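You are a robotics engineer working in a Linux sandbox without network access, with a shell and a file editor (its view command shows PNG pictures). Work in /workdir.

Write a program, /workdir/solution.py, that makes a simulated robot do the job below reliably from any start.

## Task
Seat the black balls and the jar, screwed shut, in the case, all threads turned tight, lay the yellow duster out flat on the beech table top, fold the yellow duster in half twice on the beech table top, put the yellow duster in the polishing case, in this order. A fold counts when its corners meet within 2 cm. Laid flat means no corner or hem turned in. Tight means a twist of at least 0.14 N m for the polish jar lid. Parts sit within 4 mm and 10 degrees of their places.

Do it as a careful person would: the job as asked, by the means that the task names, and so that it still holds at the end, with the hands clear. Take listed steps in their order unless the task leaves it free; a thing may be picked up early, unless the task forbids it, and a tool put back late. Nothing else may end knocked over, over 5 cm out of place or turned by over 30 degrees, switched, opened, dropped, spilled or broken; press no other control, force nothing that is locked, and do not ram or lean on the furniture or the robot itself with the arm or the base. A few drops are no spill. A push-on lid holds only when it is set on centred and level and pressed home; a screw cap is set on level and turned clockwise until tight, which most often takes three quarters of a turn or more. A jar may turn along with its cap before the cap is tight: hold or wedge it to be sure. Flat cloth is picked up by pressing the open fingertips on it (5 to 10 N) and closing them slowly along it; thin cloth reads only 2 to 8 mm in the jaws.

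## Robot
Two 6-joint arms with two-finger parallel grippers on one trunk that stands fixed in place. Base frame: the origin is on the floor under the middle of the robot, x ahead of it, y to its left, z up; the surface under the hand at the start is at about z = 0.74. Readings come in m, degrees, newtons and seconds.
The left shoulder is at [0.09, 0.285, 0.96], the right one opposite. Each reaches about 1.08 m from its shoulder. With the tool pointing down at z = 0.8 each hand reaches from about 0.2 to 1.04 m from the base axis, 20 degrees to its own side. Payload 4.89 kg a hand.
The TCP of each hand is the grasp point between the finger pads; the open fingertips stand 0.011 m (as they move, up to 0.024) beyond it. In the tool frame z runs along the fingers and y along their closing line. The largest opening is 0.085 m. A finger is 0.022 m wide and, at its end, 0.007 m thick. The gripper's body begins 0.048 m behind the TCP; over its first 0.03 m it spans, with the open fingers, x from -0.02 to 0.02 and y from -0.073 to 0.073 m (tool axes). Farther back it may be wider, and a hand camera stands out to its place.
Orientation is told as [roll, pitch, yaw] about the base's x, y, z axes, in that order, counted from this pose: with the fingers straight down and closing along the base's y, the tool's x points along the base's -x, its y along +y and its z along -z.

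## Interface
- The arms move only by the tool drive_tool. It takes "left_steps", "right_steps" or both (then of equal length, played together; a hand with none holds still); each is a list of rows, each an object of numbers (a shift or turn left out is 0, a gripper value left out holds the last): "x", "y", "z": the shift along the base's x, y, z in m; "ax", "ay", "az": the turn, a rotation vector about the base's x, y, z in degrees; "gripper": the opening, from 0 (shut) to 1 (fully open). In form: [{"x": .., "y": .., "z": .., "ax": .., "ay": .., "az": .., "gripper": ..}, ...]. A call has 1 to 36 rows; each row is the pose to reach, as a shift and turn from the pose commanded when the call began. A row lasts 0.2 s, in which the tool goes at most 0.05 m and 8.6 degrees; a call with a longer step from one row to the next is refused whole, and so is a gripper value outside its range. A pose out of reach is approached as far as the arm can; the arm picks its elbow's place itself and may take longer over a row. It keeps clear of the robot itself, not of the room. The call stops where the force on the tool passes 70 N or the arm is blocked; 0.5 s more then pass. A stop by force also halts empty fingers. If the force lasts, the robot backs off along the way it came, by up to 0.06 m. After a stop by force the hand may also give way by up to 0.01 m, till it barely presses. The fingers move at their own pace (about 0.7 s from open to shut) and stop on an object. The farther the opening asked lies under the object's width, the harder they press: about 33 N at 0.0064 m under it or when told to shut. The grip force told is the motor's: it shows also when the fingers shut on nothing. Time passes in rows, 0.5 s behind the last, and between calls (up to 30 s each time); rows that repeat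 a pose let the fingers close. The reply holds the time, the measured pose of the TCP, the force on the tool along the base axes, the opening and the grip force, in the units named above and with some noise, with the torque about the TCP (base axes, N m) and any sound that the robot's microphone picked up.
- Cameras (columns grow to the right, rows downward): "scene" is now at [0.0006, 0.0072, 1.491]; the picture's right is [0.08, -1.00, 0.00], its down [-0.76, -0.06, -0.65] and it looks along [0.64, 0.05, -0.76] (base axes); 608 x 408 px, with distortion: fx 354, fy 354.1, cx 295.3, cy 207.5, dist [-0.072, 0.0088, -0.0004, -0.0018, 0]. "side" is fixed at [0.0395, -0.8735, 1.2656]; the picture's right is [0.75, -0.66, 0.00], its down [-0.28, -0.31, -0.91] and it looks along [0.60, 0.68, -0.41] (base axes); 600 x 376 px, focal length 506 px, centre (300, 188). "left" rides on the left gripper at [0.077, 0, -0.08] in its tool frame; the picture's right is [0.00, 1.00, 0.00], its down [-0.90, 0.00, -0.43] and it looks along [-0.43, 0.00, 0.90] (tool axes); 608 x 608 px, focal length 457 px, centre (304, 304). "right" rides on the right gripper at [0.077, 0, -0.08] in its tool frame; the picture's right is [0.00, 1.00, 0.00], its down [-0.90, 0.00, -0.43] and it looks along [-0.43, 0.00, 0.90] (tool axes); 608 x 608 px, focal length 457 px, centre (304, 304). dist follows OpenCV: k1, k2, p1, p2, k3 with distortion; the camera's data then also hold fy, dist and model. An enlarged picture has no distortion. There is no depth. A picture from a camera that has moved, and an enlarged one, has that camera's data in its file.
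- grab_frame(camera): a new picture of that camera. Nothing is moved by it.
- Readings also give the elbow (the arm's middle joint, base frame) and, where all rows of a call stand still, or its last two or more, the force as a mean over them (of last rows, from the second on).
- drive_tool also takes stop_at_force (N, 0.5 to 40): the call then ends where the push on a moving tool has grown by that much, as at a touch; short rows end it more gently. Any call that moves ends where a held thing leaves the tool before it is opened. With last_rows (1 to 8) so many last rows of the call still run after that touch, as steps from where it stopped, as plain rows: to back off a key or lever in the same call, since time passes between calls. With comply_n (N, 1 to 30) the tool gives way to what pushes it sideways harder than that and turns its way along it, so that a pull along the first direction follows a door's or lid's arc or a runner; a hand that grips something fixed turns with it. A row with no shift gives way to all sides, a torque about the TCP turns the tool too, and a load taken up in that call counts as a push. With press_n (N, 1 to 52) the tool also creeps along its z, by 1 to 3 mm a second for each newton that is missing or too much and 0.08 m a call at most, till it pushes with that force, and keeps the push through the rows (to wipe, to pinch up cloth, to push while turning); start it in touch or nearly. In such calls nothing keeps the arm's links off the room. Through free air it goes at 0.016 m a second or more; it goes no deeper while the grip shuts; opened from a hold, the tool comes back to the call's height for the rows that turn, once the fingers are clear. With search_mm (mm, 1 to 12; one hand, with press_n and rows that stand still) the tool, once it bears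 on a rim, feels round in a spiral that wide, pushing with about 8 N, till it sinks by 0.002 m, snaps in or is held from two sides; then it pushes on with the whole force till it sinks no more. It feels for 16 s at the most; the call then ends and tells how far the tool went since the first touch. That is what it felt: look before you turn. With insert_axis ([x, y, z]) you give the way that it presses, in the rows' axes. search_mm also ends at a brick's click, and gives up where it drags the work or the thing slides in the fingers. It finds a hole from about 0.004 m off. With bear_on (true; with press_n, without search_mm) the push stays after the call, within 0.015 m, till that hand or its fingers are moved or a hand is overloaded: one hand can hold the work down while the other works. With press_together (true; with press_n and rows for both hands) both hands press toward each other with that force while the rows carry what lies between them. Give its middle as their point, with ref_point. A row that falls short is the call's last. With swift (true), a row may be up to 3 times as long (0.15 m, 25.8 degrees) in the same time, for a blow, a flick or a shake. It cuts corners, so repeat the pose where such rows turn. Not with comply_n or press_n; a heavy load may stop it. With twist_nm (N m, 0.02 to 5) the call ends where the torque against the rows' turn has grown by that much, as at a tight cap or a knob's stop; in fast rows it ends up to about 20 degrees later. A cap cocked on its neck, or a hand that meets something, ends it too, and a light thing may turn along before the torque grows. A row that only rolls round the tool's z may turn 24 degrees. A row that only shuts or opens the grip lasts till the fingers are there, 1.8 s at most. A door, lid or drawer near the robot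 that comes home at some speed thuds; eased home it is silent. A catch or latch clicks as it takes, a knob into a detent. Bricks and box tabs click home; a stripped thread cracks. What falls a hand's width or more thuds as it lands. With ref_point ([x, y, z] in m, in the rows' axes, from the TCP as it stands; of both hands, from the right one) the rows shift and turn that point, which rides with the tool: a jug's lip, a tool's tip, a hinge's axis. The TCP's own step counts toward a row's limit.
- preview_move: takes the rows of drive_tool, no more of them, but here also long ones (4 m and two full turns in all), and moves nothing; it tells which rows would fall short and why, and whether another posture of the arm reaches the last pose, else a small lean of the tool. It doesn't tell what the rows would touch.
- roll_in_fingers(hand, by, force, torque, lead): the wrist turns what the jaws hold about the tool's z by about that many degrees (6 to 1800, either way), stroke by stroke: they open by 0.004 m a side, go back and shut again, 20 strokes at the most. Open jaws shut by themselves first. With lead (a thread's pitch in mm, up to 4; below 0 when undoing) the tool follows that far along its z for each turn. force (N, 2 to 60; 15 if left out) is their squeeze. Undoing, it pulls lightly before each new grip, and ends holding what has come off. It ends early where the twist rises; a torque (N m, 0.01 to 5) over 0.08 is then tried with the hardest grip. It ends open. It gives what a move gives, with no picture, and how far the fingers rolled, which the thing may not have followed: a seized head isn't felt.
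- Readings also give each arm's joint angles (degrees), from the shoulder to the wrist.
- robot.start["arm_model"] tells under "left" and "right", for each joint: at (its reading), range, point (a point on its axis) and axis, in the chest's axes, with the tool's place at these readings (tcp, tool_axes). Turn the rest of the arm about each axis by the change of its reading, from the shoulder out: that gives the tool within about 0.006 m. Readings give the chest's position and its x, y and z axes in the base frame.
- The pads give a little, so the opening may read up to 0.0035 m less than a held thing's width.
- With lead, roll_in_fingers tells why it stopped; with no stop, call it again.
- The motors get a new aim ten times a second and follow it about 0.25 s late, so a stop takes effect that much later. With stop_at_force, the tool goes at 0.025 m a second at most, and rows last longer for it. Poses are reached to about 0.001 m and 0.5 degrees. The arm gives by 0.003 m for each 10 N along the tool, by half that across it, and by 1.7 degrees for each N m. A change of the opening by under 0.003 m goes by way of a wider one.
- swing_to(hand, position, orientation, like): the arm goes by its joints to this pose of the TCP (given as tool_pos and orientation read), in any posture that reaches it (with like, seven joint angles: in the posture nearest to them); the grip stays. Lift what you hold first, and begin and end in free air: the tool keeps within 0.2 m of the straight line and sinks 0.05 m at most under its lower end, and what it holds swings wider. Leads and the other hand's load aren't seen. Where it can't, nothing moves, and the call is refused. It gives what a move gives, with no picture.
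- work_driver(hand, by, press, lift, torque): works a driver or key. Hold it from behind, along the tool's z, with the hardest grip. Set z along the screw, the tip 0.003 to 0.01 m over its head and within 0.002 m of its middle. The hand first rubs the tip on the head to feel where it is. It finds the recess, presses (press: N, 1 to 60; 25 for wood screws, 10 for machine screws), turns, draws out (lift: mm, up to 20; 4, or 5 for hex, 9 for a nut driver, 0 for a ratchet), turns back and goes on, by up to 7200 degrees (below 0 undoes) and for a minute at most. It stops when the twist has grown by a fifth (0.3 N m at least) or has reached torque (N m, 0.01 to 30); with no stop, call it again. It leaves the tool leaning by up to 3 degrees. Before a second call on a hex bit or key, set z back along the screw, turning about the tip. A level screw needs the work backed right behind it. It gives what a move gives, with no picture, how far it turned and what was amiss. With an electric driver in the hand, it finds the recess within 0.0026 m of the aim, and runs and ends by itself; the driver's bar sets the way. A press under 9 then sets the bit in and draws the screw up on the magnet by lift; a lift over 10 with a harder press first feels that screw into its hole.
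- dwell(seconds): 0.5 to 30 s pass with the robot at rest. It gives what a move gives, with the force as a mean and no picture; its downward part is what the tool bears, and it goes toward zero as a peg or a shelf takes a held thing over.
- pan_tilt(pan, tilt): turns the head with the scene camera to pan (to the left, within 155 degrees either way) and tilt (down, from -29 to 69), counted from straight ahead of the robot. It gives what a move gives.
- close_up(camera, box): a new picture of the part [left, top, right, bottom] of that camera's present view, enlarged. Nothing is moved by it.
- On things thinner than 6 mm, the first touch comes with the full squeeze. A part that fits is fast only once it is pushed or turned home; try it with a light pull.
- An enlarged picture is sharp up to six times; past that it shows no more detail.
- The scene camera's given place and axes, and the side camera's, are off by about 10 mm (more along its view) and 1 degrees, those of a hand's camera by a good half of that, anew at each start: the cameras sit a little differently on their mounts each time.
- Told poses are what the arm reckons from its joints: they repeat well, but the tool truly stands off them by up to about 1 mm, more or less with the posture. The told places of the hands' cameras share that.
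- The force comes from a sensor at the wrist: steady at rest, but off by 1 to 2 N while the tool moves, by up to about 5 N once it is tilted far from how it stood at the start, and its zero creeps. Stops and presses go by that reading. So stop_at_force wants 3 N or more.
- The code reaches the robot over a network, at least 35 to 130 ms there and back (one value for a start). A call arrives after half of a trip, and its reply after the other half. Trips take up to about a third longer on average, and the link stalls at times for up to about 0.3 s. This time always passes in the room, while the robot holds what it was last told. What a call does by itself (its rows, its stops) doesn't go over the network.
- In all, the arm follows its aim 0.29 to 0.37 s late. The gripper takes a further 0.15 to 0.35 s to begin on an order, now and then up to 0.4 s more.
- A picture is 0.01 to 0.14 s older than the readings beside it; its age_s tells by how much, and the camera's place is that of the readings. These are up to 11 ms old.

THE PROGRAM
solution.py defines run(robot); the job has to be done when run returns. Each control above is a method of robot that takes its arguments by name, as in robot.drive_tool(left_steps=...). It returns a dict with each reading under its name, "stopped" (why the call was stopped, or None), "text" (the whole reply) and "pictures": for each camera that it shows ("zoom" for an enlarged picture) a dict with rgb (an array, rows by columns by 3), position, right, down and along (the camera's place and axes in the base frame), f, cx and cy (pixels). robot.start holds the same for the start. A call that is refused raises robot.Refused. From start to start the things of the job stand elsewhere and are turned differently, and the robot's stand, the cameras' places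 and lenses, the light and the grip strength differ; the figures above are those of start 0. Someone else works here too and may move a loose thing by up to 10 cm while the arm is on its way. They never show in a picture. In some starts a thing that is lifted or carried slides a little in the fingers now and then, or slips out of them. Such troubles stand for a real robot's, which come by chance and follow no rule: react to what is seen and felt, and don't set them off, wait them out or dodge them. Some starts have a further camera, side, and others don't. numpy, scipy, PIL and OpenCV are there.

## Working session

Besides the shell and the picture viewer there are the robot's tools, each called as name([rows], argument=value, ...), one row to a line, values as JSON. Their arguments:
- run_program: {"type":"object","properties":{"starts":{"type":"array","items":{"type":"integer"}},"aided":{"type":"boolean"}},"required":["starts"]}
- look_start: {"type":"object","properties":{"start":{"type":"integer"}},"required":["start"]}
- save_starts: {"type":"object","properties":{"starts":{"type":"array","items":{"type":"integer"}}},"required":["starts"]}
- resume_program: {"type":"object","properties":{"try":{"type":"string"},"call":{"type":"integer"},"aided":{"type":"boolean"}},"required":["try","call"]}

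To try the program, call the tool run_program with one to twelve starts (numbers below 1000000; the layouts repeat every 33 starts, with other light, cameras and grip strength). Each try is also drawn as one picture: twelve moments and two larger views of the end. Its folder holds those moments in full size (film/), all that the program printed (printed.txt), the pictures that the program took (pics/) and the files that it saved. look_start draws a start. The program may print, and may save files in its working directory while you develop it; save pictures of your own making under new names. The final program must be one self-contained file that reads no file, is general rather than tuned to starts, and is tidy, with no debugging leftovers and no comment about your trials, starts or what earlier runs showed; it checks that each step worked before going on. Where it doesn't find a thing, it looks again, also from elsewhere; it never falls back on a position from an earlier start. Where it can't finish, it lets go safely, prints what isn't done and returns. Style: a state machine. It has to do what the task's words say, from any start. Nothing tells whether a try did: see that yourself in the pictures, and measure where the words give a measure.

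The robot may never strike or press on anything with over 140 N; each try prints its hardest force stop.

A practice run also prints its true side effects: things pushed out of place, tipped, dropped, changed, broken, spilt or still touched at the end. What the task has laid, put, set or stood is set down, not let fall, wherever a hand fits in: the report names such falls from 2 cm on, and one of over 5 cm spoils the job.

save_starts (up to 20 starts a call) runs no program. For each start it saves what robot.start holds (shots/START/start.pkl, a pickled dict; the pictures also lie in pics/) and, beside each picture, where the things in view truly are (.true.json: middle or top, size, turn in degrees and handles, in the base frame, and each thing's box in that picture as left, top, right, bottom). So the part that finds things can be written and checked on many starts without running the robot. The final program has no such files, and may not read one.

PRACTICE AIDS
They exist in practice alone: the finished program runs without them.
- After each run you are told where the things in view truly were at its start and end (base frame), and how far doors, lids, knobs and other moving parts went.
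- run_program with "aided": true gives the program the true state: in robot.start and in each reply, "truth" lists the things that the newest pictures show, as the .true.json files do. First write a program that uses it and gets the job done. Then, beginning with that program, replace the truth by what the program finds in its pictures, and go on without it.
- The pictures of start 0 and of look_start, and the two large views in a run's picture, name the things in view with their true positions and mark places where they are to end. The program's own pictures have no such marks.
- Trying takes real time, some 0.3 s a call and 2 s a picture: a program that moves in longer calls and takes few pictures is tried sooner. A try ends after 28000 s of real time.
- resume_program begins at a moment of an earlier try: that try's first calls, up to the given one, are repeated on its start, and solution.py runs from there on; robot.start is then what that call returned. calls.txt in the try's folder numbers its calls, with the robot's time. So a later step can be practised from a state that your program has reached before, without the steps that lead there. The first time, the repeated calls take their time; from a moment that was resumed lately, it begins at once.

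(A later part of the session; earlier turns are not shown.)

View /workdir/tmp/m0.png

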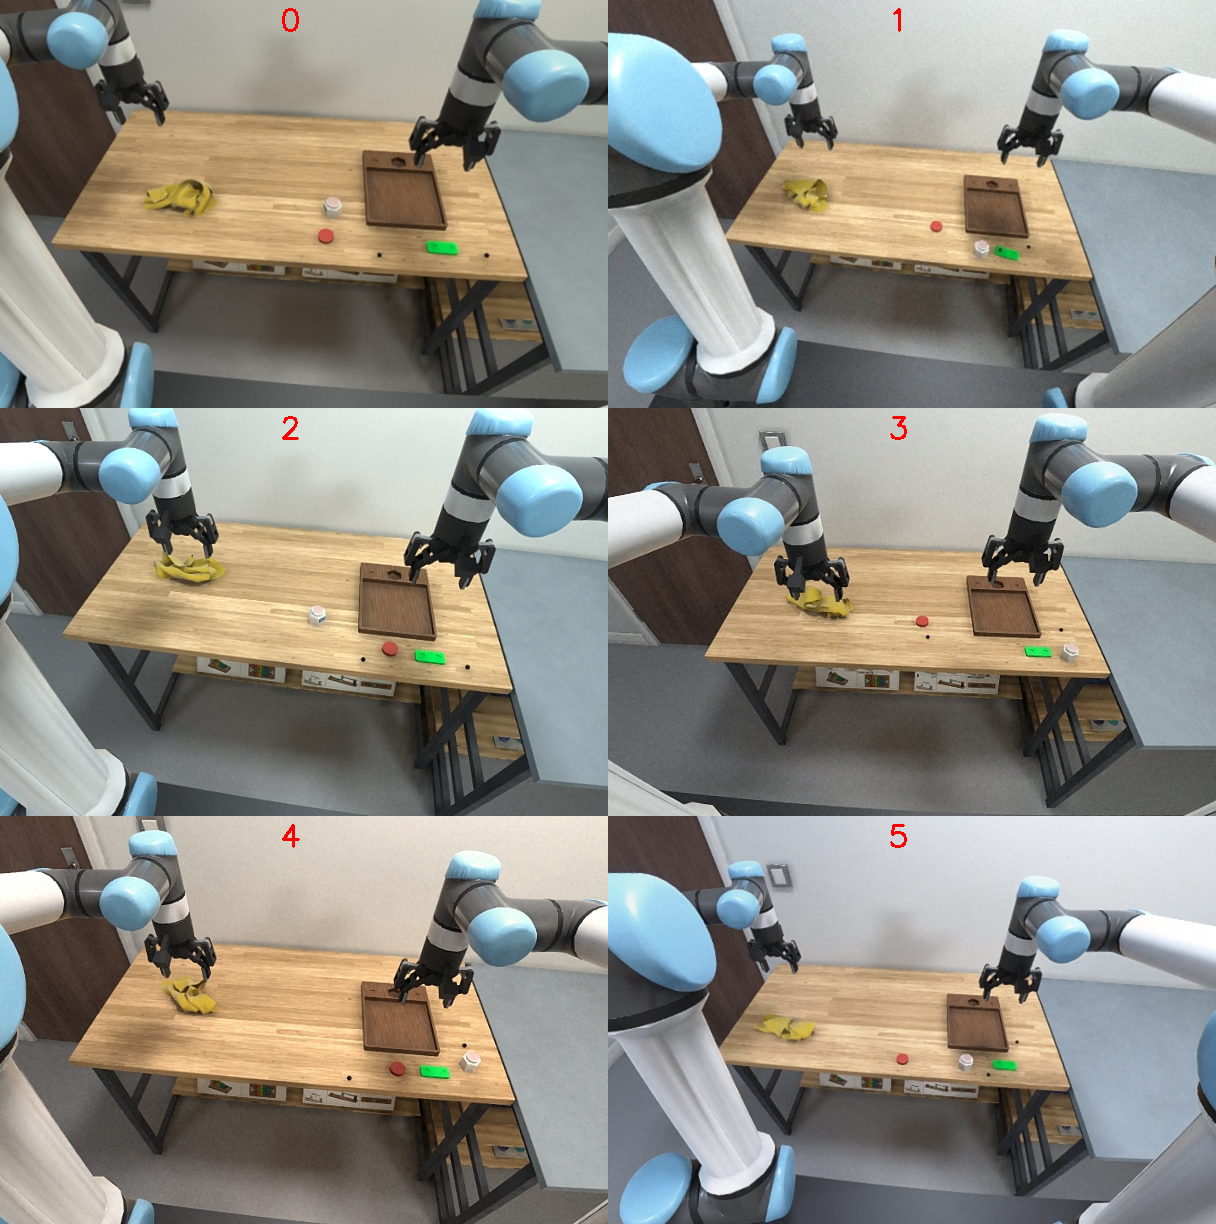

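View /workdir/tmp/m6.png

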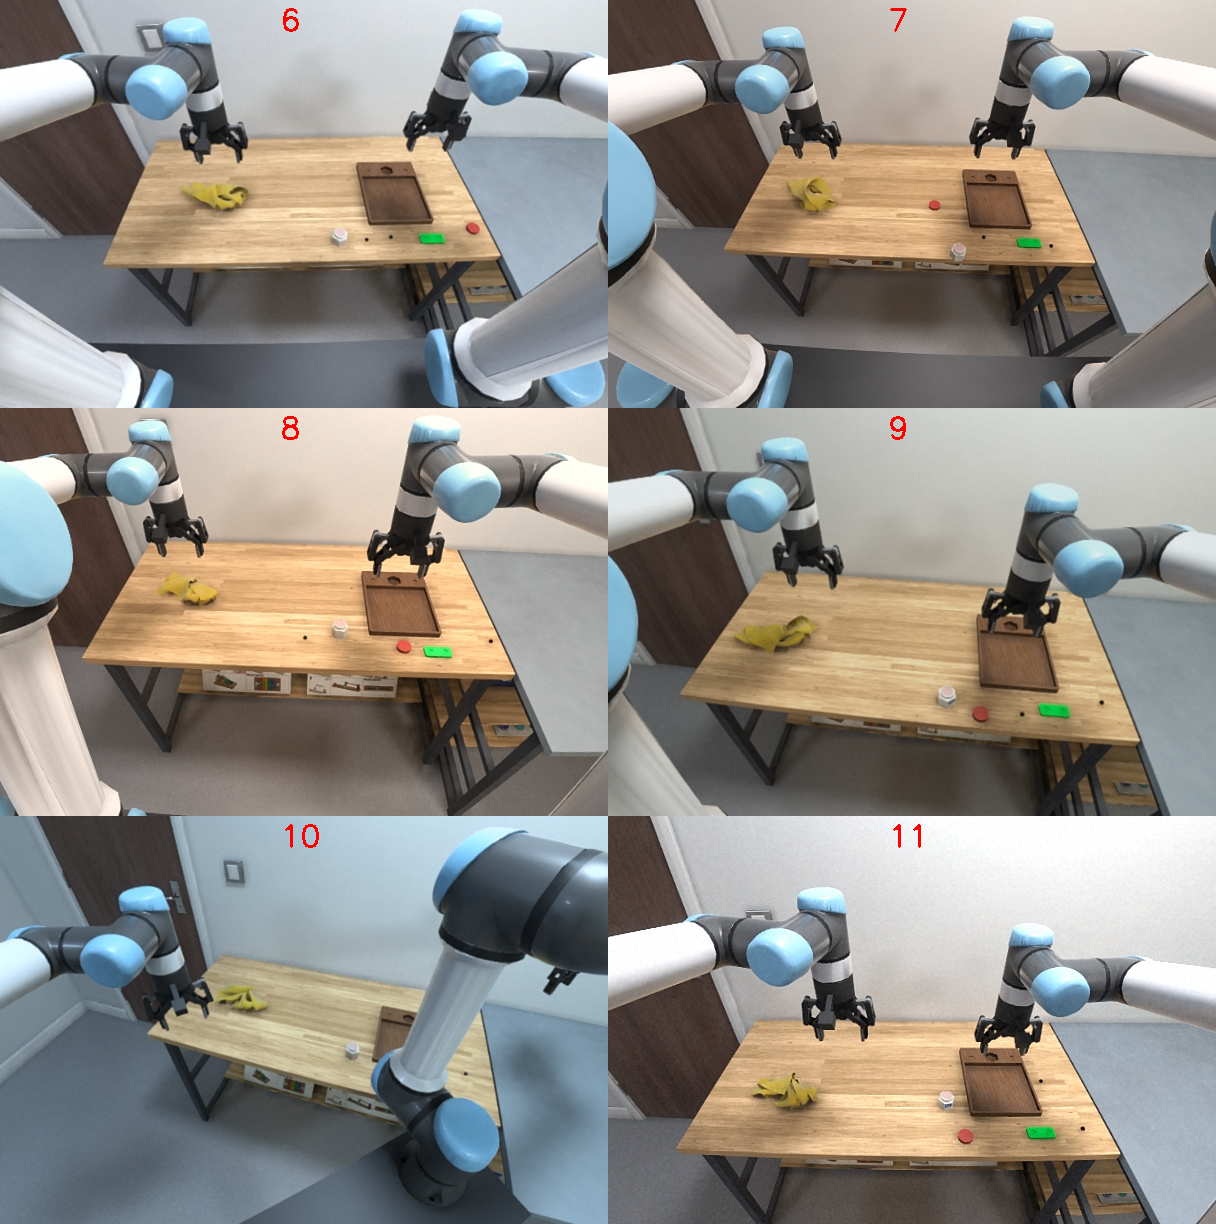

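View /workdir/tmp/m12.png

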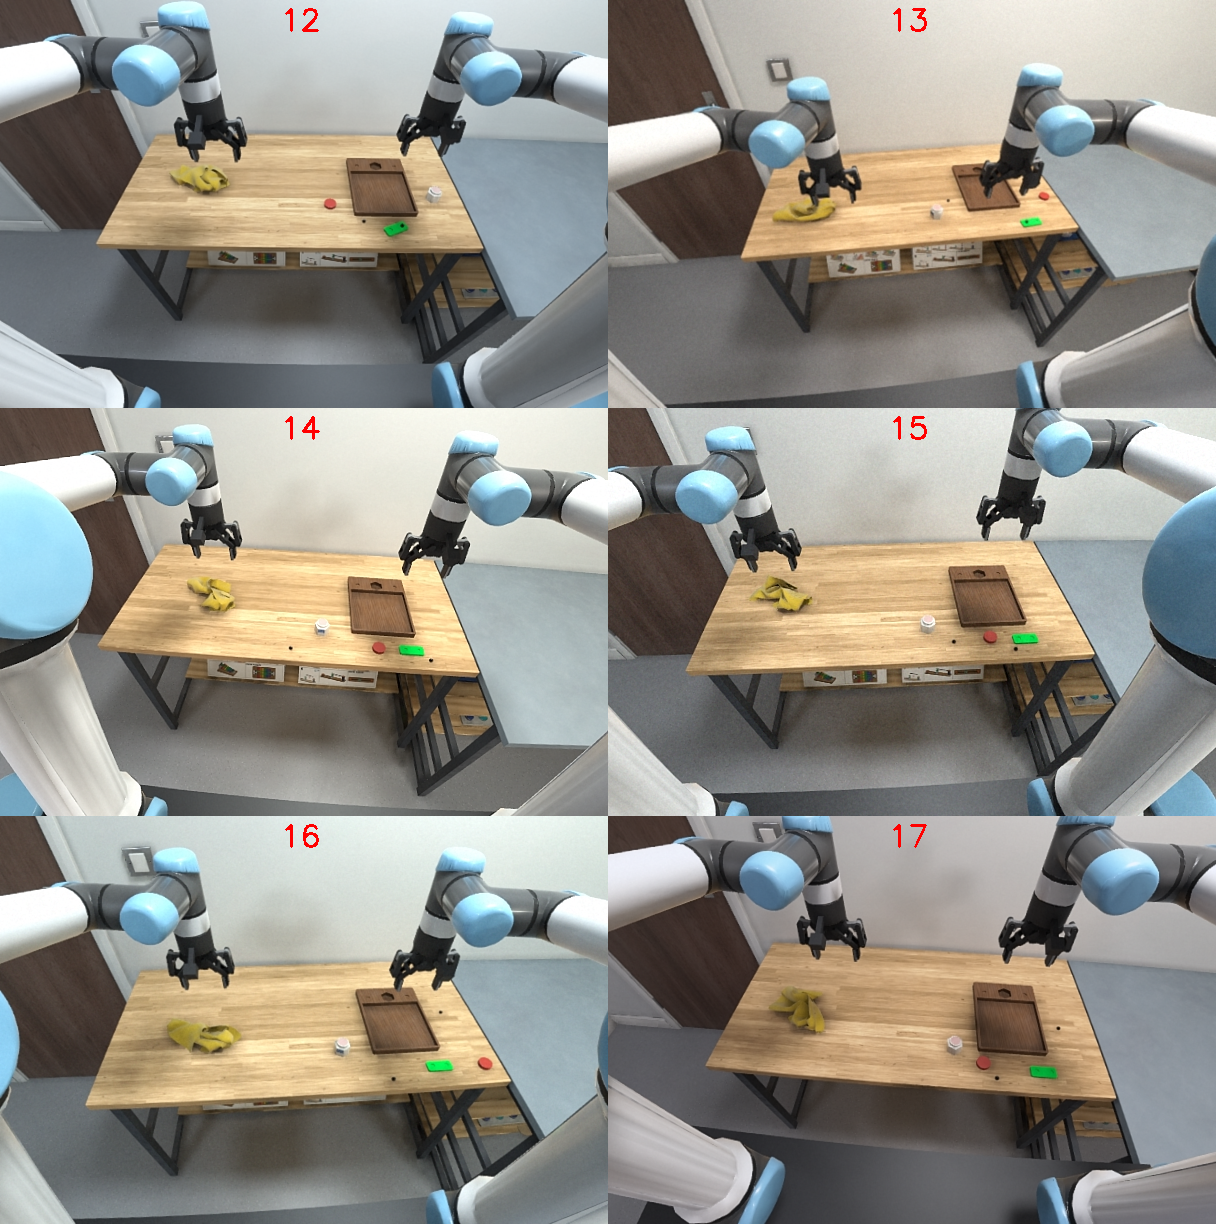

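```bash
cd /workdir && python3 -c "
import json,pickle
for s in range(20):
    d=pickle.load(open(f'shots/{s}/start.pkl','rb'))
    print('==',s,d['left_tool_pos'],d['right_tool_pos'],d['left_orientation'],d['right_orientation'],d['chest position'],d['head pan, tilt'])
    t=json.load(open(f'shots/{s}/pics/000_scene.true.json'))['things']
    for x in t:
        if 'switch' in x['name']: continue
        print('  ',x['name'],{k:v for k,v in x.items() if k not in('name','box','corners','tilt','foot_top_z')})
"
```

```text
== 0 [0.6342, 0.4112, 1.0006] [0.5121, -0.2277, 1.0306] [0.0, 0.0, 0.0] [0.0, 0.0, 0.0] [0.0, 0.0001, 0.9601] [4.7, 49.7]
   polish jar {'centre': [0.613, -0.04, 0.763], 'size': [0.042, 0.047, 0.045], 'yaw': 111.0}
   black ball {'centre': [0.502, -0.427, 0.746], 'size': [0.013, 0.013, 0.013], 'yaw': -173.0}
   black ball {'centre': [0.483, -0.158, 0.746], 'size': [0.013, 0.013, 0.013], 'yaw': -74.0}
   polish jar lid {'centre': [0.529, -0.025, 0.746], 'size': [0.041, 0.041, 0.012], 'yaw': -83.0}
   yellow duster {'centre': [0.62, 0.368, 0.761], 'top_z': 0.805, 'own_corners': [[0.603, 0.38, 0.742], [0.622, 0.272, 0.741], [0.582, 0.434, 0.767], [0.62, 0.468, 0.741]], 'lies_open': 0.19}
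   beech table top {'top': [0.743, 0.08, 0.74], 'size': [1.19, 0.574], 'yaw': 90.0}
   polishing case {'top': [0.679, -0.235, 0.745], 'size': [0.194, 0.194], 'yaw': -90.0}
   ball rest {'centre': [0.517, -0.318, 0.744], 'size': [0.034, 0.076, 0.008], 'yaw': 0.0}
   polishing case {'centre': [0.713, -0.235, 0.75], 'size': [0.21, 0.278, 0.02], 'yaw': -90.0}
== 1 [0.6587, 0.3582, 0.9933] [0.5944, -0.2273, 1.0405] [0.0, 0.0, 0.0] [0.0, 0.0, 0.0] [0.0001, -0.0, 0.9599] [7.1, 48.4]
   polish jar {'centre': [0.503, -0.173, 0.763], 'size': [0.042, 0.047, 0.045], 'yaw': -91.0}
   black ball {'centre': [0.511, -0.238, 0.751], 'size': [0.013, 0.013, 0.013], 'yaw': -99.0}
   black ball {'centre': [0.538, -0.333, 0.746], 'size': [0.013, 0.013, 0.013], 'yaw': 11.0}
   polish jar lid {'centre': [0.586, -0.031, 0.746], 'size': [0.041, 0.041, 0.012], 'yaw': 66.0}
   yellow duster {'centre': [0.674, 0.459, 0.762], 'top_z': 0.803, 'own_corners': [[0.671, 0.469, 0.741], [0.635, 0.357, 0.741], [0.63, 0.455, 0.789], [0.727, 0.56, 0.74]], 'lies_open': 0.23}
   beech table top {'top': [0.743, 0.08, 0.74], 'size': [1.19, 0.574], 'yaw': 90.0}
   polishing case {'top': [0.679, -0.235, 0.745], 'size': [0.194, 0.194], 'yaw': -90.0}
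   ball rest {'centre': [0.507, -0.258, 0.744], 'size': [0.034, 0.076, 0.008], 'yaw': -13.0}
   polishing case {'centre': [0.713, -0.235, 0.75], 'size': [0.21, 0.278, 0.02], 'yaw': -90.0}
== 2 [0.5941, 0.3309, 0.9959] [0.5264, -0.1928, 1.0424] [0.0, 0.0, 0.1] [0.0, 0.0, 0.0] [0.0, 0.0001, 0.96] [7.9, 48.0]
   polish jar {'centre': [0.652, 0.035, 0.763], 'size': [0.042, 0.047, 0.045], 'yaw': -136.0}
   black ball {'centre': [0.548, -0.361, 0.746], 'size': [0.013, 0.013, 0.013], 'yaw': 118.0}
   black ball {'centre': [0.534, -0.095, 0.746], 'size': [0.013, 0.013, 0.013], 'yaw': 177.0}
   polish jar lid {'centre': [0.577, -0.165, 0.746], 'size': [0.041, 0.041, 0.012], 'yaw': -103.0}
   yellow duster {'centre': [0.786, 0.46, 0.76], 'top_z': 0.808, 'own_corners': [[0.779, 0.459, 0.741], [0.811, 0.339, 0.751], [0.754, 0.451, 0.801], [0.797, 0.587, 0.741]], 'lies_open': 0.24}
   beech table top {'top': [0.793, 0.13, 0.74], 'size': [1.19, 0.574], 'yaw': 90.0}
   polishing case {'top': [0.729, -0.185, 0.745], 'size': [0.194, 0.194], 'yaw': -90.0}
   ball rest {'centre': [0.567, -0.268, 0.744], 'size': [0.034, 0.076, 0.008], 'yaw': 0.0}
   polishing case {'centre': [0.763, -0.185, 0.75], 'size': [0.21, 0.278, 0.02], 'yaw': -90.0}
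== 3 [0.5159, 0.2199, 1.0348] [0.5257, -0.1942, 1.0905] [0.0, 0.0, 0.0] [0.0, 0.0, 0.0] [-0.0001, 0.0001, 0.96] [3.4, 45.7]
   polish jar {'centre': [0.606, -0.455, 0.763], 'size': [0.042, 0.047, 0.045], 'yaw': -111.0}
   black ball {'centre': [0.71, -0.464, 0.746], 'size': [0.013, 0.013, 0.013], 'yaw': 165.0}
   black ball {'centre': [0.658, -0.037, 0.746], 'size': [0.013, 0.013, 0.013], 'yaw': -55.0}
   polish jar lid {'centre': [0.723, -0.019, 0.746], 'size': [0.041, 0.041, 0.012], 'yaw': -124.0}
   yellow duster {'centre': [0.77, 0.311, 0.76], 'top_z': 0.802, 'own_corners': [[0.752, 0.31, 0.745], [0.776, 0.208, 0.742], [0.724, 0.309, 0.802], [0.814, 0.446, 0.743]], 'lies_open': 0.19}
   beech table top {'top': [0.843, 0.03, 0.74], 'size': [1.19, 0.574], 'yaw': 90.0}
   polishing case {'top': [0.779, -0.285, 0.745], 'size': [0.194, 0.194], 'yaw': -90.0}
   ball rest {'centre': [0.617, -0.368, 0.744], 'size': [0.034, 0.076, 0.008], 'yaw': 0.0}
== 4 [0.5948, 0.3106, 0.9972] [0.5589, -0.2164, 1.0042] [0.0, 0.0, 0.0] [0.0, 0.0, -0.2] [-0.0001, -0.0, 0.9599] [5.7, 47.3]
   polish jar {'centre': [0.598, -0.414, 0.763], 'size': [0.042, 0.047, 0.045], 'yaw': -132.0}
   black ball {'centre': [0.524, -0.089, 0.746], 'size': [0.013, 0.013, 0.013], 'yaw': 78.0}
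   black ball {'centre': [0.668, -0.42, 0.746], 'size': [0.013, 0.013, 0.013], 'yaw': 67.0}
   polish jar lid {'centre': [0.566, -0.218, 0.746], 'size': [0.041, 0.041, 0.012], 'yaw': -69.0}
   yellow duster {'centre': [0.774, 0.408, 0.76], 'top_z': 0.799, 'own_corners': [[0.772, 0.415, 0.741], [0.726, 0.313, 0.741], [0.751, 0.429, 0.785], [0.846, 0.535, 0.741]], 'lies_open': 0.23}
   beech table top {'top': [0.793, 0.08, 0.74], 'size': [1.19, 0.574], 'yaw': 90.0}
   polishing case {'top': [0.729, -0.235, 0.745], 'size': [0.194, 0.194], 'yaw': -90.0}
   ball rest {'centre': [0.567, -0.318, 0.744], 'size': [0.034, 0.076, 0.008], 'yaw': 0.0}
   polishing case {'centre': [0.763, -0.235, 0.75], 'size': [0.21, 0.278, 0.02], 'yaw': -90.0}
== 5 [0.667, 0.4557, 1.0092] [0.5825, -0.199, 1.0177] [0.0, 0.0, 0.0] [0.0, 0.0, 0.0] [-0.0, -0.0, 0.9601] [5.9, 46.6]
   polish jar {'centre': [0.555, -0.135, 0.763], 'size': [0.042, 0.047, 0.045], 'yaw': -41.0}
   black ball {'centre': [0.523, -0.209, 0.746], 'size': [0.013, 0.013, 0.013], 'yaw': 161.0}
   black ball {'centre': [0.672, -0.328, 0.746], 'size': [0.013, 0.013, 0.013], 'yaw': 93.0}
   polish jar lid {'centre': [0.56, 0.071, 0.746], 'size': [0.041, 0.041, 0.012], 'yaw': -54.0}
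   yellow duster {'centre': [0.658, 0.503, 0.754], 'top_z': 0.789, 'own_corners': [[0.678, 0.506, 0.741], [0.683, 0.415, 0.741], [0.608, 0.519, 0.754], [0.66, 0.635, 0.741]], 'lies_open': 0.22}
   beech table top {'top': [0.793, 0.13, 0.74], 'size': [1.19, 0.574], 'yaw': 90.0}
   polishing case {'top': [0.729, -0.185, 0.745], 'size': [0.194, 0.194], 'yaw': -90.0}
   ball rest {'centre': [0.567, -0.268, 0.744], 'size': [0.034, 0.076, 0.008], 'yaw': 0.0}
   polishing case {'centre': [0.763, -0.185, 0.75], 'size': [0.21, 0.278, 0.02], 'yaw': -90.0}
== 6 [0.5292, 0.1848, 1.0269] [0.5547, -0.3314, 1.0344] [-0.1, -0.1, 0.0] [0.0, 0.0, 0.0] [-0.0002, 0.0, 0.96] [-0.2, 49.9]
   polish jar {'centre': [0.471, -0.128, 0.763], 'size': [0.042, 0.047, 0.045], 'yaw': -101.0}
   black ball {'centre': [0.476, -0.289, 0.746], 'size': [0.013, 0.013, 0.013], 'yaw': 142.0}
   black ball {'centre': [0.468, -0.212, 0.746], 'size': [0.013, 0.013, 0.013], 'yaw': -122.0}
   polish jar lid {'centre': [0.5, -0.565, 0.746], 'size': [0.041, 0.041, 0.012], 'yaw': 164.0}
   yellow duster {'centre': [0.647, 0.259, 0.761], 'top_z': 0.801, 'own_corners': [[0.683, 0.241, 0.741], [0.658, 0.166, 0.741], [0.585, 0.265, 0.764], [0.681, 0.401, 0.741]], 'lies_open': 0.23}
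   beech table top {'top': [0.693, -0.02, 0.74], 'size': [1.19, 0.574], 'yaw': 90.0}
   polishing case {'top': [0.629, -0.335, 0.745], 'size': [0.194, 0.194], 'yaw': -90.0}
   ball rest {'centre': [0.467, -0.418, 0.744], 'size': [0.034, 0.076, 0.008], 'yaw': 0.0}
   polishing case {'centre': [0.663, -0.335, 0.75], 'size': [0.21, 0.278, 0.02], 'yaw': -90.0}
== 7 [0.5841, 0.2753, 1.0308] [0.5745, -0.1932, 1.0538] [0.0, 0.0, 0.0] [0.0, 0.0, 0.0] [-0.0, -0.0001, 0.9599] [3.6, 49.1]
   polish jar {'centre': [0.464, -0.13, 0.762], 'size': [0.042, 0.047, 0.045], 'yaw': 63.0}
   black ball {'centre': [0.507, -0.438, 0.746], 'size': [0.013, 0.013, 0.013], 'yaw': -16.0}
   black ball {'centre': [0.533, -0.221, 0.746], 'size': [0.013, 0.013, 0.013], 'yaw': 129.0}
   polish jar lid {'centre': [0.666, -0.063, 0.746], 'size': [0.041, 0.041, 0.012], 'yaw': 150.0}
   yellow duster {'centre': [0.69, 0.392, 0.757], 'top_z': 0.795, 'own_corners': [[0.688, 0.4, 0.741], [0.64, 0.299, 0.742], [0.712, 0.32, 0.741], [0.771, 0.489, 0.741]], 'lies_open': 0.28}
   beech table top {'top': [0.743, 0.03, 0.74], 'size': [1.19, 0.574], 'yaw': 90.0}
   polishing case {'top': [0.679, -0.285, 0.745], 'size': [0.194, 0.194], 'yaw': -90.0}
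   ball rest {'centre': [0.517, -0.368, 0.744], 'size': [0.034, 0.076, 0.008], 'yaw': 0.0}
   polishing case {'centre': [0.713, -0.285, 0.75], 'size': [0.21, 0.278, 0.02], 'yaw': -90.0}
== 8 [0.7, 0.3197, 0.9987] [0.59, -0.1912, 1.0416] [0.0, 0.0, 0.0] [0.0, 0.0, 0.0] [0.0001, -0.0, 0.9599] [3.1, 45.1]
   polish jar {'centre': [0.677, -0.093, 0.763], 'size': [0.042, 0.047, 0.045], 'yaw': -7.0}
   black ball {'centre': [0.662, -0.535, 0.746], 'size': [0.013, 0.013, 0.013], 'yaw': -171.0}
   black ball {'centre': [0.652, 0.005, 0.746], 'size': [0.013, 0.013, 0.013], 'yaw': -167.0}
   polish jar lid {'centre': [0.631, -0.274, 0.746], 'size': [0.041, 0.041, 0.012], 'yaw': -70.0}
   yellow duster {'centre': [0.831, 0.384, 0.757], 'top_z': 0.799, 'own_corners': [[0.848, 0.395, 0.74], [0.814, 0.295, 0.741], [0.789, 0.41, 0.747], [0.83, 0.508, 0.741]], 'lies_open': 0.21}
   beech table top {'top': [0.843, 0.03, 0.74], 'size': [1.19, 0.574], 'yaw': 90.0}
   polishing case {'top': [0.779, -0.285, 0.745], 'size': [0.194, 0.194], 'yaw': -90.0}
   ball rest {'centre': [0.617, -0.368, 0.744], 'size': [0.034, 0.076, 0.008], 'yaw': 0.0}
   polishing case {'centre': [0.813, -0.285, 0.75], 'size': [0.21, 0.278, 0.02], 'yaw': -90.0}
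== 9 [0.5953, 0.2866, 1.0413] [0.5374, -0.1599, 1.0015] [0.0, 0.0, 0.0] [0.0, 0.0, 0.0] [0.0001, 0.0001, 0.96] [6.7, 42.7]
   polish jar {'centre': [0.52, -0.039, 0.763], 'size': [0.042, 0.047, 0.045], 'yaw': -142.0}
   black ball {'centre': [0.553, -0.45, 0.746], 'size': [0.013, 0.013, 0.013], 'yaw': -70.0}
   black ball {'centre': [0.497, -0.233, 0.746], 'size': [0.013, 0.013, 0.013], 'yaw': 177.0}
   polish jar lid {'centre': [0.487, -0.127, 0.746], 'size': [0.041, 0.041, 0.012], 'yaw': 172.0}
   yellow duster {'centre': [0.693, 0.479, 0.753], 'top_z': 0.787, 'own_corners': [[0.721, 0.483, 0.741], [0.749, 0.377, 0.742], [0.618, 0.484, 0.742], [0.691, 0.62, 0.741]], 'lies_open': 0.24}
   beech table top {'top': [0.743, 0.08, 0.74], 'size': [1.19, 0.574], 'yaw': 90.0}
   polishing case {'top': [0.679, -0.235, 0.745], 'size': [0.194, 0.194], 'yaw': -90.0}
   ball rest {'centre': [0.517, -0.318, 0.744], 'size': [0.034, 0.076, 0.008], 'yaw': 0.0}
   polishing case {'centre': [0.713, -0.235, 0.75], 'size': [0.21, 0.278, 0.02], 'yaw': -90.0}
== 10 [0.5597, -0.0319, 1.0329] [0.2063, -0.9227, 1.0678] [0.0, 0.1, 0.0] [-0.1, 0.1, 0.0] [-0.0, 0.0002, 0.9601] [-26.8, 45.0]
   polish jar {'centre': [0.475, -0.491, 0.763], 'size': [0.042, 0.047, 0.045], 'yaw': -69.0}
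   black ball {'centre': [0.233, -0.771, 0.746], 'size': [0.013, 0.013, 0.013], 'yaw': -24.0}
   black ball {'centre': [0.163, -0.675, 0.746], 'size': [0.013, 0.013, 0.013], 'yaw': -87.0}
   polish jar lid {'centre': [0.335, -0.531, 0.746], 'size': [0.041, 0.041, 0.012], 'yaw': -160.0}
   yellow duster {'centre': [0.912, -0.26, 0.757], 'top_z': 0.795, 'own_corners': [[0.917, -0.239, 0.741], [0.84, -0.313, 0.741], [0.987, -0.338, 0.741], [0.978, -0.172, 0.741]], 'lies_open': 0.29}
   beech table top {'top': [0.688, -0.504, 0.74], 'size': [1.19, 0.574], 'yaw': 45.0}
   polishing case {'top': [0.42, -0.682, 0.745], 'size': [0.194, 0.194], 'yaw': -135.0}
   ball rest {'centre': [0.247, -0.626, 0.744], 'size': [0.034, 0.076, 0.008], 'yaw': -45.0}
== 11 [0.5422, 0.1439, 1.0698] [0.5756, -0.2256, 0.9988] [-0.1, 0.0, 0.0] [0.0, 0.0, 0.0] [0.0, -0.0001, 0.9603] [0.3, 38.6]
   polish jar {'centre': [0.616, -0.112, 0.763], 'size': [0.042, 0.047, 0.045], 'yaw': -168.0}
   black ball {'centre': [0.707, -0.429, 0.746], 'size': [0.013, 0.013, 0.013], 'yaw': 105.0}
   polish jar lid {'centre': [0.506, -0.157, 0.746], 'size': [0.041, 0.041, 0.012], 'yaw': 79.0}
   yellow duster {'centre': [0.645, 0.368, 0.762], 'top_z': 0.799, 'own_corners': [[0.639, 0.385, 0.741], [0.628, 0.271, 0.741], [0.617, 0.367, 0.775], [0.66, 0.478, 0.741]], 'lies_open': 0.2}
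   beech table top {'top': [0.743, 0.03, 0.74], 'size': [1.19, 0.574], 'yaw': 90.0}
   polishing case {'top': [0.679, -0.285, 0.745], 'size': [0.194, 0.194], 'yaw': -90.0}
   ball rest {'centre': [0.517, -0.368, 0.744], 'size': [0.034, 0.076, 0.008], 'yaw': 0.0}
   polishing case {'centre': [0.713, -0.285, 0.75], 'size': [0.21, 0.278, 0.02], 'yaw': -90.0}
== 12 [0.5278, 0.1899, 1.0598] [0.5839, -0.3011, 1.0382] [0.0, 0.0, 0.1] [0.0, 0.0, 0.0] [0.0002, -0.0002, 0.9599] [0.9, 47.8]
   polish jar {'centre': [0.708, -0.464, 0.763], 'size': [0.042, 0.047, 0.045], 'yaw': -115.0}
   black ball {'centre': [0.599, -0.207, 0.746], 'size': [0.013, 0.013, 0.013], 'yaw': -95.0}
   black ball {'centre': [0.578, -0.326, 0.751], 'size': [0.013, 0.013, 0.013], 'yaw': -79.0}
   polish jar lid {'centre': [0.672, -0.104, 0.746], 'size': [0.041, 0.041, 0.012], 'yaw': -151.0}
   yellow duster {'centre': [0.776, 0.351, 0.762], 'top_z': 0.81, 'own_corners': [[0.786, 0.357, 0.74], [0.767, 0.25, 0.742], [0.723, 0.362, 0.765], [0.825, 0.466, 0.741]], 'lies_open': 0.23}
   beech table top {'top': [0.793, 0.03, 0.74], 'size': [1.19, 0.574], 'yaw': 90.0}
   polishing case {'top': [0.729, -0.285, 0.745], 'size': [0.194, 0.194], 'yaw': -90.0}
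   ball rest {'centre': [0.571, -0.306, 0.744], 'size': [0.034, 0.076, 0.008], 'yaw': 23.0}
   polishing case {'centre': [0.763, -0.285, 0.75], 'size': [0.21, 0.278, 0.02], 'yaw': -90.0}
== 13 [0.5502, 0.1091, 1.011] [0.5032, -0.3222, 1.0331] [-0.1, -0.1, 0.0] [0.1, 0.0, 0.0] [0.0, 0.0, 0.9599] [-6.7, 43.4]
   polish jar {'centre': [0.72, -0.207, 0.763], 'size': [0.042, 0.047, 0.045], 'yaw': 113.0}
   black ball {'centre': [0.64, -0.527, 0.751], 'size': [0.013, 0.013, 0.013], 'yaw': 14.0}
   black ball {'centre': [0.79, -0.267, 0.746], 'size': [0.013, 0.013, 0.013], 'yaw': -19.0}
   polish jar lid {'centre': [0.77, -0.66, 0.746], 'size': [0.041, 0.041, 0.012], 'yaw': -78.0}
   yellow duster {'centre': [0.79, 0.256, 0.757], 'top_z': 0.799, 'own_corners': [[0.81, 0.269, 0.741], [0.827, 0.171, 0.741], [0.787, 0.3, 0.779], [0.759, 0.404, 0.744]], 'lies_open': 0.24}
   beech table top {'top': [0.893, -0.12, 0.74], 'size': [1.19, 0.574], 'yaw': 90.0}
   polishing case {'top': [0.829, -0.435, 0.745], 'size': [0.194, 0.194], 'yaw': -90.0}
   ball rest {'centre': [0.642, -0.547, 0.744], 'size': [0.034, 0.076, 0.008], 'yaw': 4.0}
== 14 [0.6639, 0.2701, 1.0308] [0.6113, -0.257, 1.057] [-0.1, 0.1, 0.0] [0.0, -0.1, -0.1] [0.0001, -0.0001, 0.96] [4.6, 46.2]
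   polish jar {'centre': [0.676, -0.032, 0.763], 'size': [0.042, 0.047, 0.045], 'yaw': 173.0}
   black ball {'centre': [0.582, -0.372, 0.746], 'size': [0.013, 0.013, 0.013], 'yaw': -37.0}
   black ball {'centre': [0.593, 0.063, 0.746], 'size': [0.013, 0.013, 0.013], 'yaw': -40.0}
   polish jar lid {'centre': [0.617, -0.213, 0.746], 'size': [0.041, 0.041, 0.012], 'yaw': -128.0}
   yellow duster {'centre': [0.801, 0.355, 0.761], 'top_z': 0.8, 'own_corners': [[0.795, 0.372, 0.74], [0.768, 0.273, 0.741], [0.869, 0.313, 0.754], [0.856, 0.473, 0.741]], 'lies_open': 0.24}
   beech table top {'top': [0.843, 0.08, 0.74], 'size': [1.19, 0.574], 'yaw': 90.0}
   polishing case {'top': [0.779, -0.235, 0.745], 'size': [0.194, 0.194], 'yaw': -90.0}
   ball rest {'centre': [0.617, -0.318, 0.744], 'size': [0.034, 0.076, 0.008], 'yaw': 0.0}
   polishing case {'centre': [0.813, -0.235, 0.75], 'size': [0.21, 0.278, 0.02], 'yaw': -90.0}
== 15 [0.599, 0.262, 1.0234] [0.6248, -0.2887, 1.0777] [0.0, 0.0, 0.1] [0.1, 0.0, 0.0] [-0.0001, -0.0001, 0.96] [-2.7, 47.3]
   polish jar {'centre': [0.626, -0.123, 0.763], 'size': [0.042, 0.047, 0.045], 'yaw': -27.0}
   black ball {'centre': [0.566, -0.197, 0.746], 'size': [0.013, 0.013, 0.013], 'yaw': -170.0}
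   black ball {'centre': [0.529, -0.377, 0.746], 'size': [0.013, 0.013, 0.013], 'yaw': 72.0}
   polish jar lid {'centre': [0.577, -0.311, 0.746], 'size': [0.041, 0.041, 0.012], 'yaw': -80.0}
   yellow duster {'centre': [0.78, 0.345, 0.76], 'top_z': 0.805, 'own_corners': [[0.792, 0.341, 0.741], [0.752, 0.249, 0.741], [0.805, 0.297, 0.767], [0.78, 0.471, 0.741]], 'lies_open': 0.22}
   beech table top {'top': [0.793, -0.02, 0.74], 'size': [1.19, 0.574], 'yaw': 90.0}
   polishing case {'top': [0.729, -0.335, 0.745], 'size': [0.194, 0.194], 'yaw': -90.0}
   ball rest {'centre': [0.567, -0.418, 0.744], 'size': [0.034, 0.076, 0.008], 'yaw': 0.0}
   polishing case {'centre': [0.763, -0.335, 0.75], 'size': [0.21, 0.278, 0.02], 'yaw': -90.0}
== 16 [0.6136, 0.1694, 1.006] [0.5625, -0.3305, 1.0216] [0.0, 0.0, 0.0] [0.0, 0.0, -0.1] [0.0002, -0.0, 0.9601] [-3.1, 47.9]
   polish jar {'centre': [0.594, -0.186, 0.763], 'size': [0.042, 0.047, 0.045], 'yaw': 154.0}
   black ball {'centre': [0.734, -0.556, 0.746], 'size': [0.013, 0.013, 0.013], 'yaw': 55.0}
   black ball {'centre': [0.482, -0.317, 0.746], 'size': [0.013, 0.013, 0.013], 'yaw': -28.0}
   polish jar lid {'centre': [0.513, -0.612, 0.746], 'size': [0.041, 0.041, 0.012], 'yaw': 136.0}
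   yellow duster {'centre': [0.67, 0.233, 0.757], 'top_z': 0.79, 'own_corners': [[0.694, 0.211, 0.741], [0.669, 0.116, 0.752], [0.613, 0.268, 0.743], [0.712, 0.352, 0.742]], 'lies_open': 0.24}
   beech table top {'top': [0.743, -0.07, 0.74], 'size': [1.19, 0.574], 'yaw': 90.0}
   polishing case {'top': [0.679, -0.385, 0.745], 'size': [0.194, 0.194], 'yaw': -90.0}
   ball rest {'centre': [0.517, -0.468, 0.744], 'size': [0.034, 0.076, 0.008], 'yaw': 0.0}
   polishing case {'centre': [0.713, -0.385, 0.75], 'size': [0.21, 0.278, 0.02], 'yaw': -90.0}
== 17 [0.5213, 0.2063, 1.0429] [0.5131, -0.2261, 1.0719] [0.0, 0.0, 0.0] [0.0, 0.0, 0.0] [0.0, 0.0001, 0.96] [4.7, 53.5]
   polish jar {'centre': [0.478, -0.107, 0.763], 'size': [0.042, 0.047, 0.045], 'yaw': -27.0}
   black ball {'centre': [0.58, -0.449, 0.746], 'size': [0.013, 0.013, 0.013], 'yaw': 155.0}
   black ball {'centre': [0.386, -0.229, 0.746], 'size': [0.013, 0.013, 0.013], 'yaw': -108.0}
   polish jar lid {'centre': [0.432, -0.193, 0.746], 'size': [0.041, 0.041, 0.012], 'yaw': -94.0}
   yellow duster {'centre': [0.577, 0.387, 0.759], 'top_z': 0.798, 'own_corners': [[0.575, 0.401, 0.741], [0.506, 0.304, 0.741], [0.671, 0.345, 0.741], [0.618, 0.496, 0.741]], 'lies_open': 0.28}
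   beech table top {'top': [0.643, 0.03, 0.74], 'size': [1.19, 0.574], 'yaw': 90.0}
   polishing case {'top': [0.579, -0.285, 0.745], 'size': [0.194, 0.194], 'yaw': -90.0}
   polishing case {'centre': [0.613, -0.285, 0.75], 'size': [0.21, 0.278, 0.02], 'yaw': -90.0}
   ball rest {'centre': [0.417, -0.368, 0.744], 'size': [0.034, 0.076, 0.008], 'yaw': 0.0}
== 18 [0.6186, 0.1978, 1.075] [0.6155, -0.2478, 1.0681] [0.0, 0.0, 0.0] [0.0, 0.0, 0.0] [-0.0002, -0.0001, 0.9599] [1.3, 45.0]
   polish jar {'centre': [0.603, -0.259, 0.763], 'size': [0.042, 0.047, 0.045], 'yaw': -174.0}
   black ball {'centre': [0.745, -0.132, 0.746], 'size': [0.013, 0.013, 0.013], 'yaw': 20.0}
   black ball {'centre': [0.605, -0.196, 0.746], 'size': [0.013, 0.013, 0.013], 'yaw': -118.0}
   polish jar lid {'centre': [0.712, -0.494, 0.746], 'size': [0.041, 0.041, 0.012], 'yaw': 35.0}
   yellow duster {'centre': [0.696, 0.377, 0.762], 'top_z': 0.805, 'own_corners': [[0.704, 0.39, 0.741], [0.729, 0.297, 0.741], [0.664, 0.344, 0.787], [0.67, 0.509, 0.741]], 'lies_open': 0.2}
   beech table top {'top': [0.843, 0.03, 0.74], 'size': [1.19, 0.574], 'yaw': 90.0}
   polishing case {'top': [0.779, -0.285, 0.745], 'size': [0.194, 0.194], 'yaw': -90.0}
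   ball rest {'centre': [0.617, -0.368, 0.744], 'size': [0.034, 0.076, 0.008], 'yaw': 0.0}
   polishing case {'centre': [0.813, -0.285, 0.75], 'size': [0.21, 0.278, 0.02], 'yaw': -90.0}
== 19 [0.6921, 0.3107, 1.0475] [0.5823, -0.3346, 1.0497] [0.0, 0.0, 0.1] [0.0, 0.0, 0.0] [-0.0, -0.0, 0.9599] [1.6, 49.9]
   polish jar {'centre': [0.557, -0.103, 0.763], 'size': [0.042, 0.047, 0.045], 'yaw': 0.0}
   black ball {'centre': [0.532, -0.26, 0.746], 'size': [0.013, 0.013, 0.013], 'yaw': 7.0}
   black ball {'centre': [0.478, -0.421, 0.746], 'size': [0.013, 0.013, 0.013], 'yaw': 87.0}
   polish jar lid {'centre': [0.559, -0.474, 0.746], 'size': [0.041, 0.041, 0.012], 'yaw': -26.0}
   yellow duster {'centre': [0.682, 0.378, 0.756], 'top_z': 0.792, 'own_corners': [[0.704, 0.382, 0.741], [0.728, 0.291, 0.741], [0.626, 0.34, 0.747], [0.683, 0.527, 0.741]], 'lies_open': 0.24}
   beech table top {'top': [0.743, 0.03, 0.74], 'size': [1.19, 0.574], 'yaw': 90.0}
   polishing case {'top': [0.679, -0.285, 0.745], 'size': [0.194, 0.194], 'yaw': -90.0}
   ball rest {'centre': [0.517, -0.368, 0.744], 'size': [0.034, 0.076, 0.008], 'yaw': 0.0}
   polishing case {'centre': [0.713, -0.285, 0.75], 'size': [0.21, 0.278, 0.02], 'yaw': -90.0}
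```

save_starts(starts=[20,21,22,23,24,25,26,27,28,29,30,31,32])

```text
shots/20: start.pkl, pics/000_scene.true.json, pics/000_right.true.json, pics/000_left.true.json, pics/000_side.true.json
shots/21: start.pkl, pics/000_scene.true.json, pics/000_right.true.json, pics/000_left.true.json, pics/000_side.true.json
shots/22: start.pkl, pics/000_scene.true.json, pics/000_right.true.json, pics/000_left.true.json, pics/000_side.true.json
shots/23: start.pkl, pics/000_scene.true.json, pics/000_right.true.json, pics/000_left.true.json, pics/000_side.true.json
shots/24: start.pkl, pics/000_scene.true.json, pics/000_right.true.json, pics/000_left.true.json, pics/000_side.true.json
shots/25: start.pkl, pics/000_scene.true.json, pics/000_right.true.json, pics/000_left.true.json, pics/000_side.true.json
shots/26: start.pkl, pics/000_scene.true.json, pics/000_right.true.json, pics/000_left.true.json, pics/000_side.true.json
shots/27: start.pkl, pics/000_scene.true.json, pics/000_right.true.json, pics/000_left.true.json, pics/000_side.true.json
shots/28: start.pkl, pics/000_scene.true.json, pics/000_right.true.json, pics/000_left.true.json, pics/000_side.true.json
shots/29: start.pkl, pics/000_scene.true.json, pics/000_right.true.json, pics/000_left.true.json, pics/000_side.true.json
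shots/30: start.pkl, pics/000_scene.true.json, pics/000_right.true.json, pics/000_left.true.json, pics/000_side.true.json
shots/31: start.pkl, pics/000_scene.true.json, pics/000_right.true.json, pics/000_left.true.json, pics/000_side.true.json
shots/32: start.pkl, pics/000_scene.true.json, pics/000_right.true.json, pics/000_left.true.json, pics/000_side.true.json
```

```bash
cd /workdir && python3 -c "
import json,pickle,cv2,numpy as np
for s in range(20,33):
    d=pickle.load(open(f'shots/{s}/start.pkl','rb'))
    print('==',s,d['left_tool_pos'],d['right_tool_pos'],d['head pan, tilt'],list(d['pictures']))
    t=json.load(open(f'shots/{s}/pics/000_scene.true.json'))['things']
    print('  ',[(x['name'][-8:],x.get('centre',x.get('top')),x.get('yaw')) for x in t if 'switch' not in x['name']])
ims=[]
for s in range(18,33):
    d=pickle.load(open(f'shots/{s}/start.pkl','rb'))
    im=d['pictures']['scene']['rgb'][:,:,::-1].copy()
    im=cv2.resize(im,(456,306),interpolation=cv2.INTER_AREA)
    cv2.putText(im,str(s),(200,30),0,1,(0,0,255),2)
    ims.append(im)
cv2.imwrite(f'tmp/m.png',np.vstack([np.hstack(ims[i:i+3]) for i in range(0,15,3)]))
"
```

```text
== 20 [0.6361, 0.3971, 1.0142] [0.6719, -0.2114, 1.0038] [8.7, 44.6] ['scene', 'right', 'left', 'side']
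   [('lish jar', [0.673, -0.099, 0.763], -171.0), ('ack ball', [0.765, -0.329, 0.746], 27.0), (' jar lid', [0.673, -0.18, 0.746], -36.0), ('w duster', [0.851, 0.407, 0.759], None), ('able top', [0.893, 0.13, 0.74], 90.0), ('ing case', [0.829, -0.185, 0.745], -90.0), ('all rest', [0.667, -0.268, 0.744], 0.0), ('ing case', [0.863, -0.185, 0.75], -90.0)]
== 21 [0.5035, 0.2457, 1.0816] [0.5824, -0.2561, 1.0725] [4.5, 50.4] ['scene', 'right', 'left', 'side']
   [('lish jar', [0.642, -0.029, 0.763], -48.0), ('ack ball', [0.495, -0.438, 0.746], 150.0), ('ack ball', [0.546, -0.077, 0.746], 163.0), (' jar lid', [0.445, -0.112, 0.746], 17.0), ('w duster', [0.577, 0.402, 0.757], None), ('able top', [0.693, 0.08, 0.74], 90.0), ('ing case', [0.629, -0.235, 0.745], -90.0), ('ing case', [0.663, -0.235, 0.75], -90.0), ('all rest', [0.467, -0.318, 0.744], 0.0)]
== 22 [0.6168, 0.331, 1.0332] [0.5275, -0.1891, 1.0718] [4.8, 39.0] ['scene', 'right', 'left', 'side']
   [('lish jar', [0.545, 0.034, 0.763], 63.0), ('ack ball', [0.551, -0.096, 0.746], 131.0), ('ack ball', [0.577, -0.43, 0.746], 176.0), (' jar lid', [0.642, -0.042, 0.746], -125.0), ('w duster', [0.745, 0.397, 0.762], None), ('able top', [0.793, 0.08, 0.74], 90.0), ('ing case', [0.729, -0.235, 0.745], -90.0), ('all rest', [0.567, -0.318, 0.744], 0.0), ('ing case', [0.763, -0.235, 0.75], -90.0)]
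== 23 [0.6798, 0.3874, 0.9864] [0.535, -0.1673, 1.0235] [13.9, 51.2] ['scene', 'right', 'left', 'side']
   [('lish jar', [0.604, 0.068, 0.763], 24.0), ('ack ball', [0.507, -0.155, 0.746], 55.0), ('ack ball', [0.542, -0.125, 0.746], 145.0), (' jar lid', [0.719, -0.307, 0.746], 140.0), ('w duster', [0.611, 0.491, 0.758], None), ('able top', [0.743, 0.18, 0.74], 90.0), ('ing case', [0.679, -0.135, 0.745], -90.0), ('all rest', [0.517, -0.218, 0.744], 0.0), ('ing case', [0.713, -0.135, 0.75], -90.0)]
== 24 [0.6413, 0.0848, 1.0049] [0.5844, -0.4274, 1.0418] [-6.0, 42.7] ['scene', 'right', 'left', 'side']
   [('lish jar', [0.681, -0.256, 0.763], -148.0), ('ack ball', [0.696, -0.591, 0.746], -155.0), ('ack ball', [0.736, -0.593, 0.746], -167.0), (' jar lid', [0.671, -0.35, 0.746], 120.0), ('w duster', [0.85, 0.206, 0.758], None), ('able top', [0.893, -0.12, 0.74], 90.0), ('ing case', [0.829, -0.435, 0.745], -90.0), ('all rest', [0.667, -0.518, 0.744], 0.0), ('ing case', [0.863, -0.435, 0.75], -90.0)]
== 25 [0.5468, 0.123, 1.0759] [0.5956, -0.3155, 0.9891] [-2.8, 42.8] ['scene', 'right', 'left', 'side']
   [('lish jar', [0.661, -0.321, 0.763], -50.0), ('ack ball', [0.784, -0.584, 0.746], 24.0), ('ack ball', [0.627, -0.415, 0.746], 43.0), (' jar lid', [0.724, -0.525, 0.746], -69.0), ('w duster', [0.857, 0.317, 0.758], None), ('able top', [0.893, -0.02, 0.74], 90.0), ('ing case', [0.829, -0.335, 0.745], -90.0), ('all rest', [0.667, -0.418, 0.744], 0.0), ('ing case', [0.863, -0.335, 0.75], -90.0)]
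== 26 [0.6114, 0.3853, 1.0233] [0.5388, -0.1551, 1.0473] [10.5, 47.9] ['scene', 'right', 'left', 'side']
   [('lish jar', [0.562, -0.114, 0.763], -179.0), ('ack ball', [0.636, -0.343, 0.746], 87.0), ('ack ball', [0.584, -0.167, 0.746], -10.0), (' jar lid', [0.607, 0.08, 0.746], -68.0), ('w duster', [0.657, 0.451, 0.758], None), ('able top', [0.793, 0.13, 0.74], 90.0), ('ing case', [0.729, -0.185, 0.745], -90.0), ('all rest', [0.567, -0.268, 0.744], 0.0), ('ing case', [0.763, -0.185, 0.75], -90.0)]
== 27 [0.5728, 0.3619, 1.0027] [0.5402, -0.1503, 1.0434] [9.9, 49.9] ['scene', 'right', 'left', 'side']
   [('lish jar', [0.513, -0.031, 0.763], -133.0), ('ack ball', [0.475, -0.091, 0.746], 137.0), ('ack ball', [0.604, -0.331, 0.746], 170.0), (' jar lid', [0.518, -0.178, 0.746], -96.0), ('w duster', [0.666, 0.38, 0.761], None), ('able top', [0.743, 0.13, 0.74], 90.0), ('ing case', [0.679, -0.185, 0.745], -90.0), ('all rest', [0.517, -0.268, 0.744], 0.0), ('ing case', [0.713, -0.185, 0.75], -90.0)]
== 28 [0.6079, 0.2528, 1.0673] [0.516, -0.219, 1.0248] [2.7, 44.8] ['scene', 'right', 'left', 'side']
   [('lish jar', [0.609, -0.231, 0.763], -143.0), ('ack ball', [0.573, -0.294, 0.746], -9.0), ('ack ball', [0.645, -0.29, 0.746], -27.0), (' jar lid', [0.715, -0.499, 0.746], -127.0), ('w duster', [0.823, 0.329, 0.759], None), ('able top', [0.843, 0.03, 0.74], 90.0), ('ing case', [0.779, -0.285, 0.745], -90.0), ('all rest', [0.617, -0.368, 0.744], 0.0), ('ing case', [0.813, -0.285, 0.75], -90.0)]
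== 29 [0.6239, 0.4712, 1.0435] [0.5448, -0.1315, 1.0462] [8.3, 48.5] ['scene', 'right', 'left', 'side']
   [('lish jar', [0.65, 0.024, 0.763], -147.0), ('ack ball', [0.48, -0.029, 0.746], -75.0), ('ack ball', [0.623, -0.382, 0.746], -123.0), (' jar lid', [0.531, -0.026, 0.746], 89.0), ('w duster', [0.717, 0.453, 0.757], None), ('able top', [0.743, 0.13, 0.74], 90.0), ('ing case', [0.679, -0.185, 0.745], -90.0), ('all rest', [0.517, -0.268, 0.744], 0.0), ('ing case', [0.713, -0.185, 0.75], -90.0)]
== 30 [0.5131, 0.2254, 1.0891] [0.5444, -0.1326, 1.0889] [6.3, 48.5] ['scene', 'right', 'left', 'side']
   [('lish jar', [0.515, -0.045, 0.763], -4.0), ('ack ball', [0.497, -0.122, 0.746], 11.0), ('ack ball', [0.645, -0.389, 0.746], 98.0), (' jar lid', [0.587, -0.387, 0.746], 125.0), ('w duster', [0.717, 0.471, 0.757], None), ('able top', [0.743, 0.13, 0.74], 90.0), ('ing case', [0.679, -0.185, 0.745], -90.0), ('all rest', [0.517, -0.268, 0.744], 0.0), ('ing case', [0.713, -0.185, 0.75], -90.0)]
== 31 [0.6491, 0.3222, 1.0517] [0.6548, -0.1541, 1.0454] [1.4, 40.7] ['scene', 'right', 'left', 'side']
   [('lish jar', [0.706, -0.131, 0.763], 15.0), ('ack ball', [0.685, -0.198, 0.746], -125.0), ('ack ball', [0.759, 0.073, 0.746], -46.0), (' jar lid', [0.823, -0.358, 0.746], 70.0), ('w duster', [0.896, 0.485, 0.76], None), ('able top', [0.943, 0.13, 0.74], 90.0), ('ing case', [0.879, -0.185, 0.745], -90.0), ('all rest', [0.717, -0.268, 0.744], 0.0), ('ing case', [0.913, -0.185, 0.75], -90.0)]
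== 32 [0.5293, 0.1848, 1.0788] [0.6494, -0.4022, 0.9873] [-4.0, 49.1] ['scene', 'right', 'left', 'side']
   [('lish jar', [0.605, -0.176, 0.763], -179.0), ('ack ball', [0.473, -0.419, 0.746], -174.0), ('ack ball', [0.66, -0.215, 0.746], -14.0), (' jar lid', [0.517, -0.338, 0.746], -100.0), ('w duster', [0.694, 0.302, 0.756], None), ('able top', [0.743, -0.07, 0.74], 90.0), ('ing case', [0.679, -0.385, 0.745], -90.0), ('ing case', [0.713, -0.385, 0.75], -90.0), ('all rest', [0.517, -0.468, 0.744], 0.0)]
```

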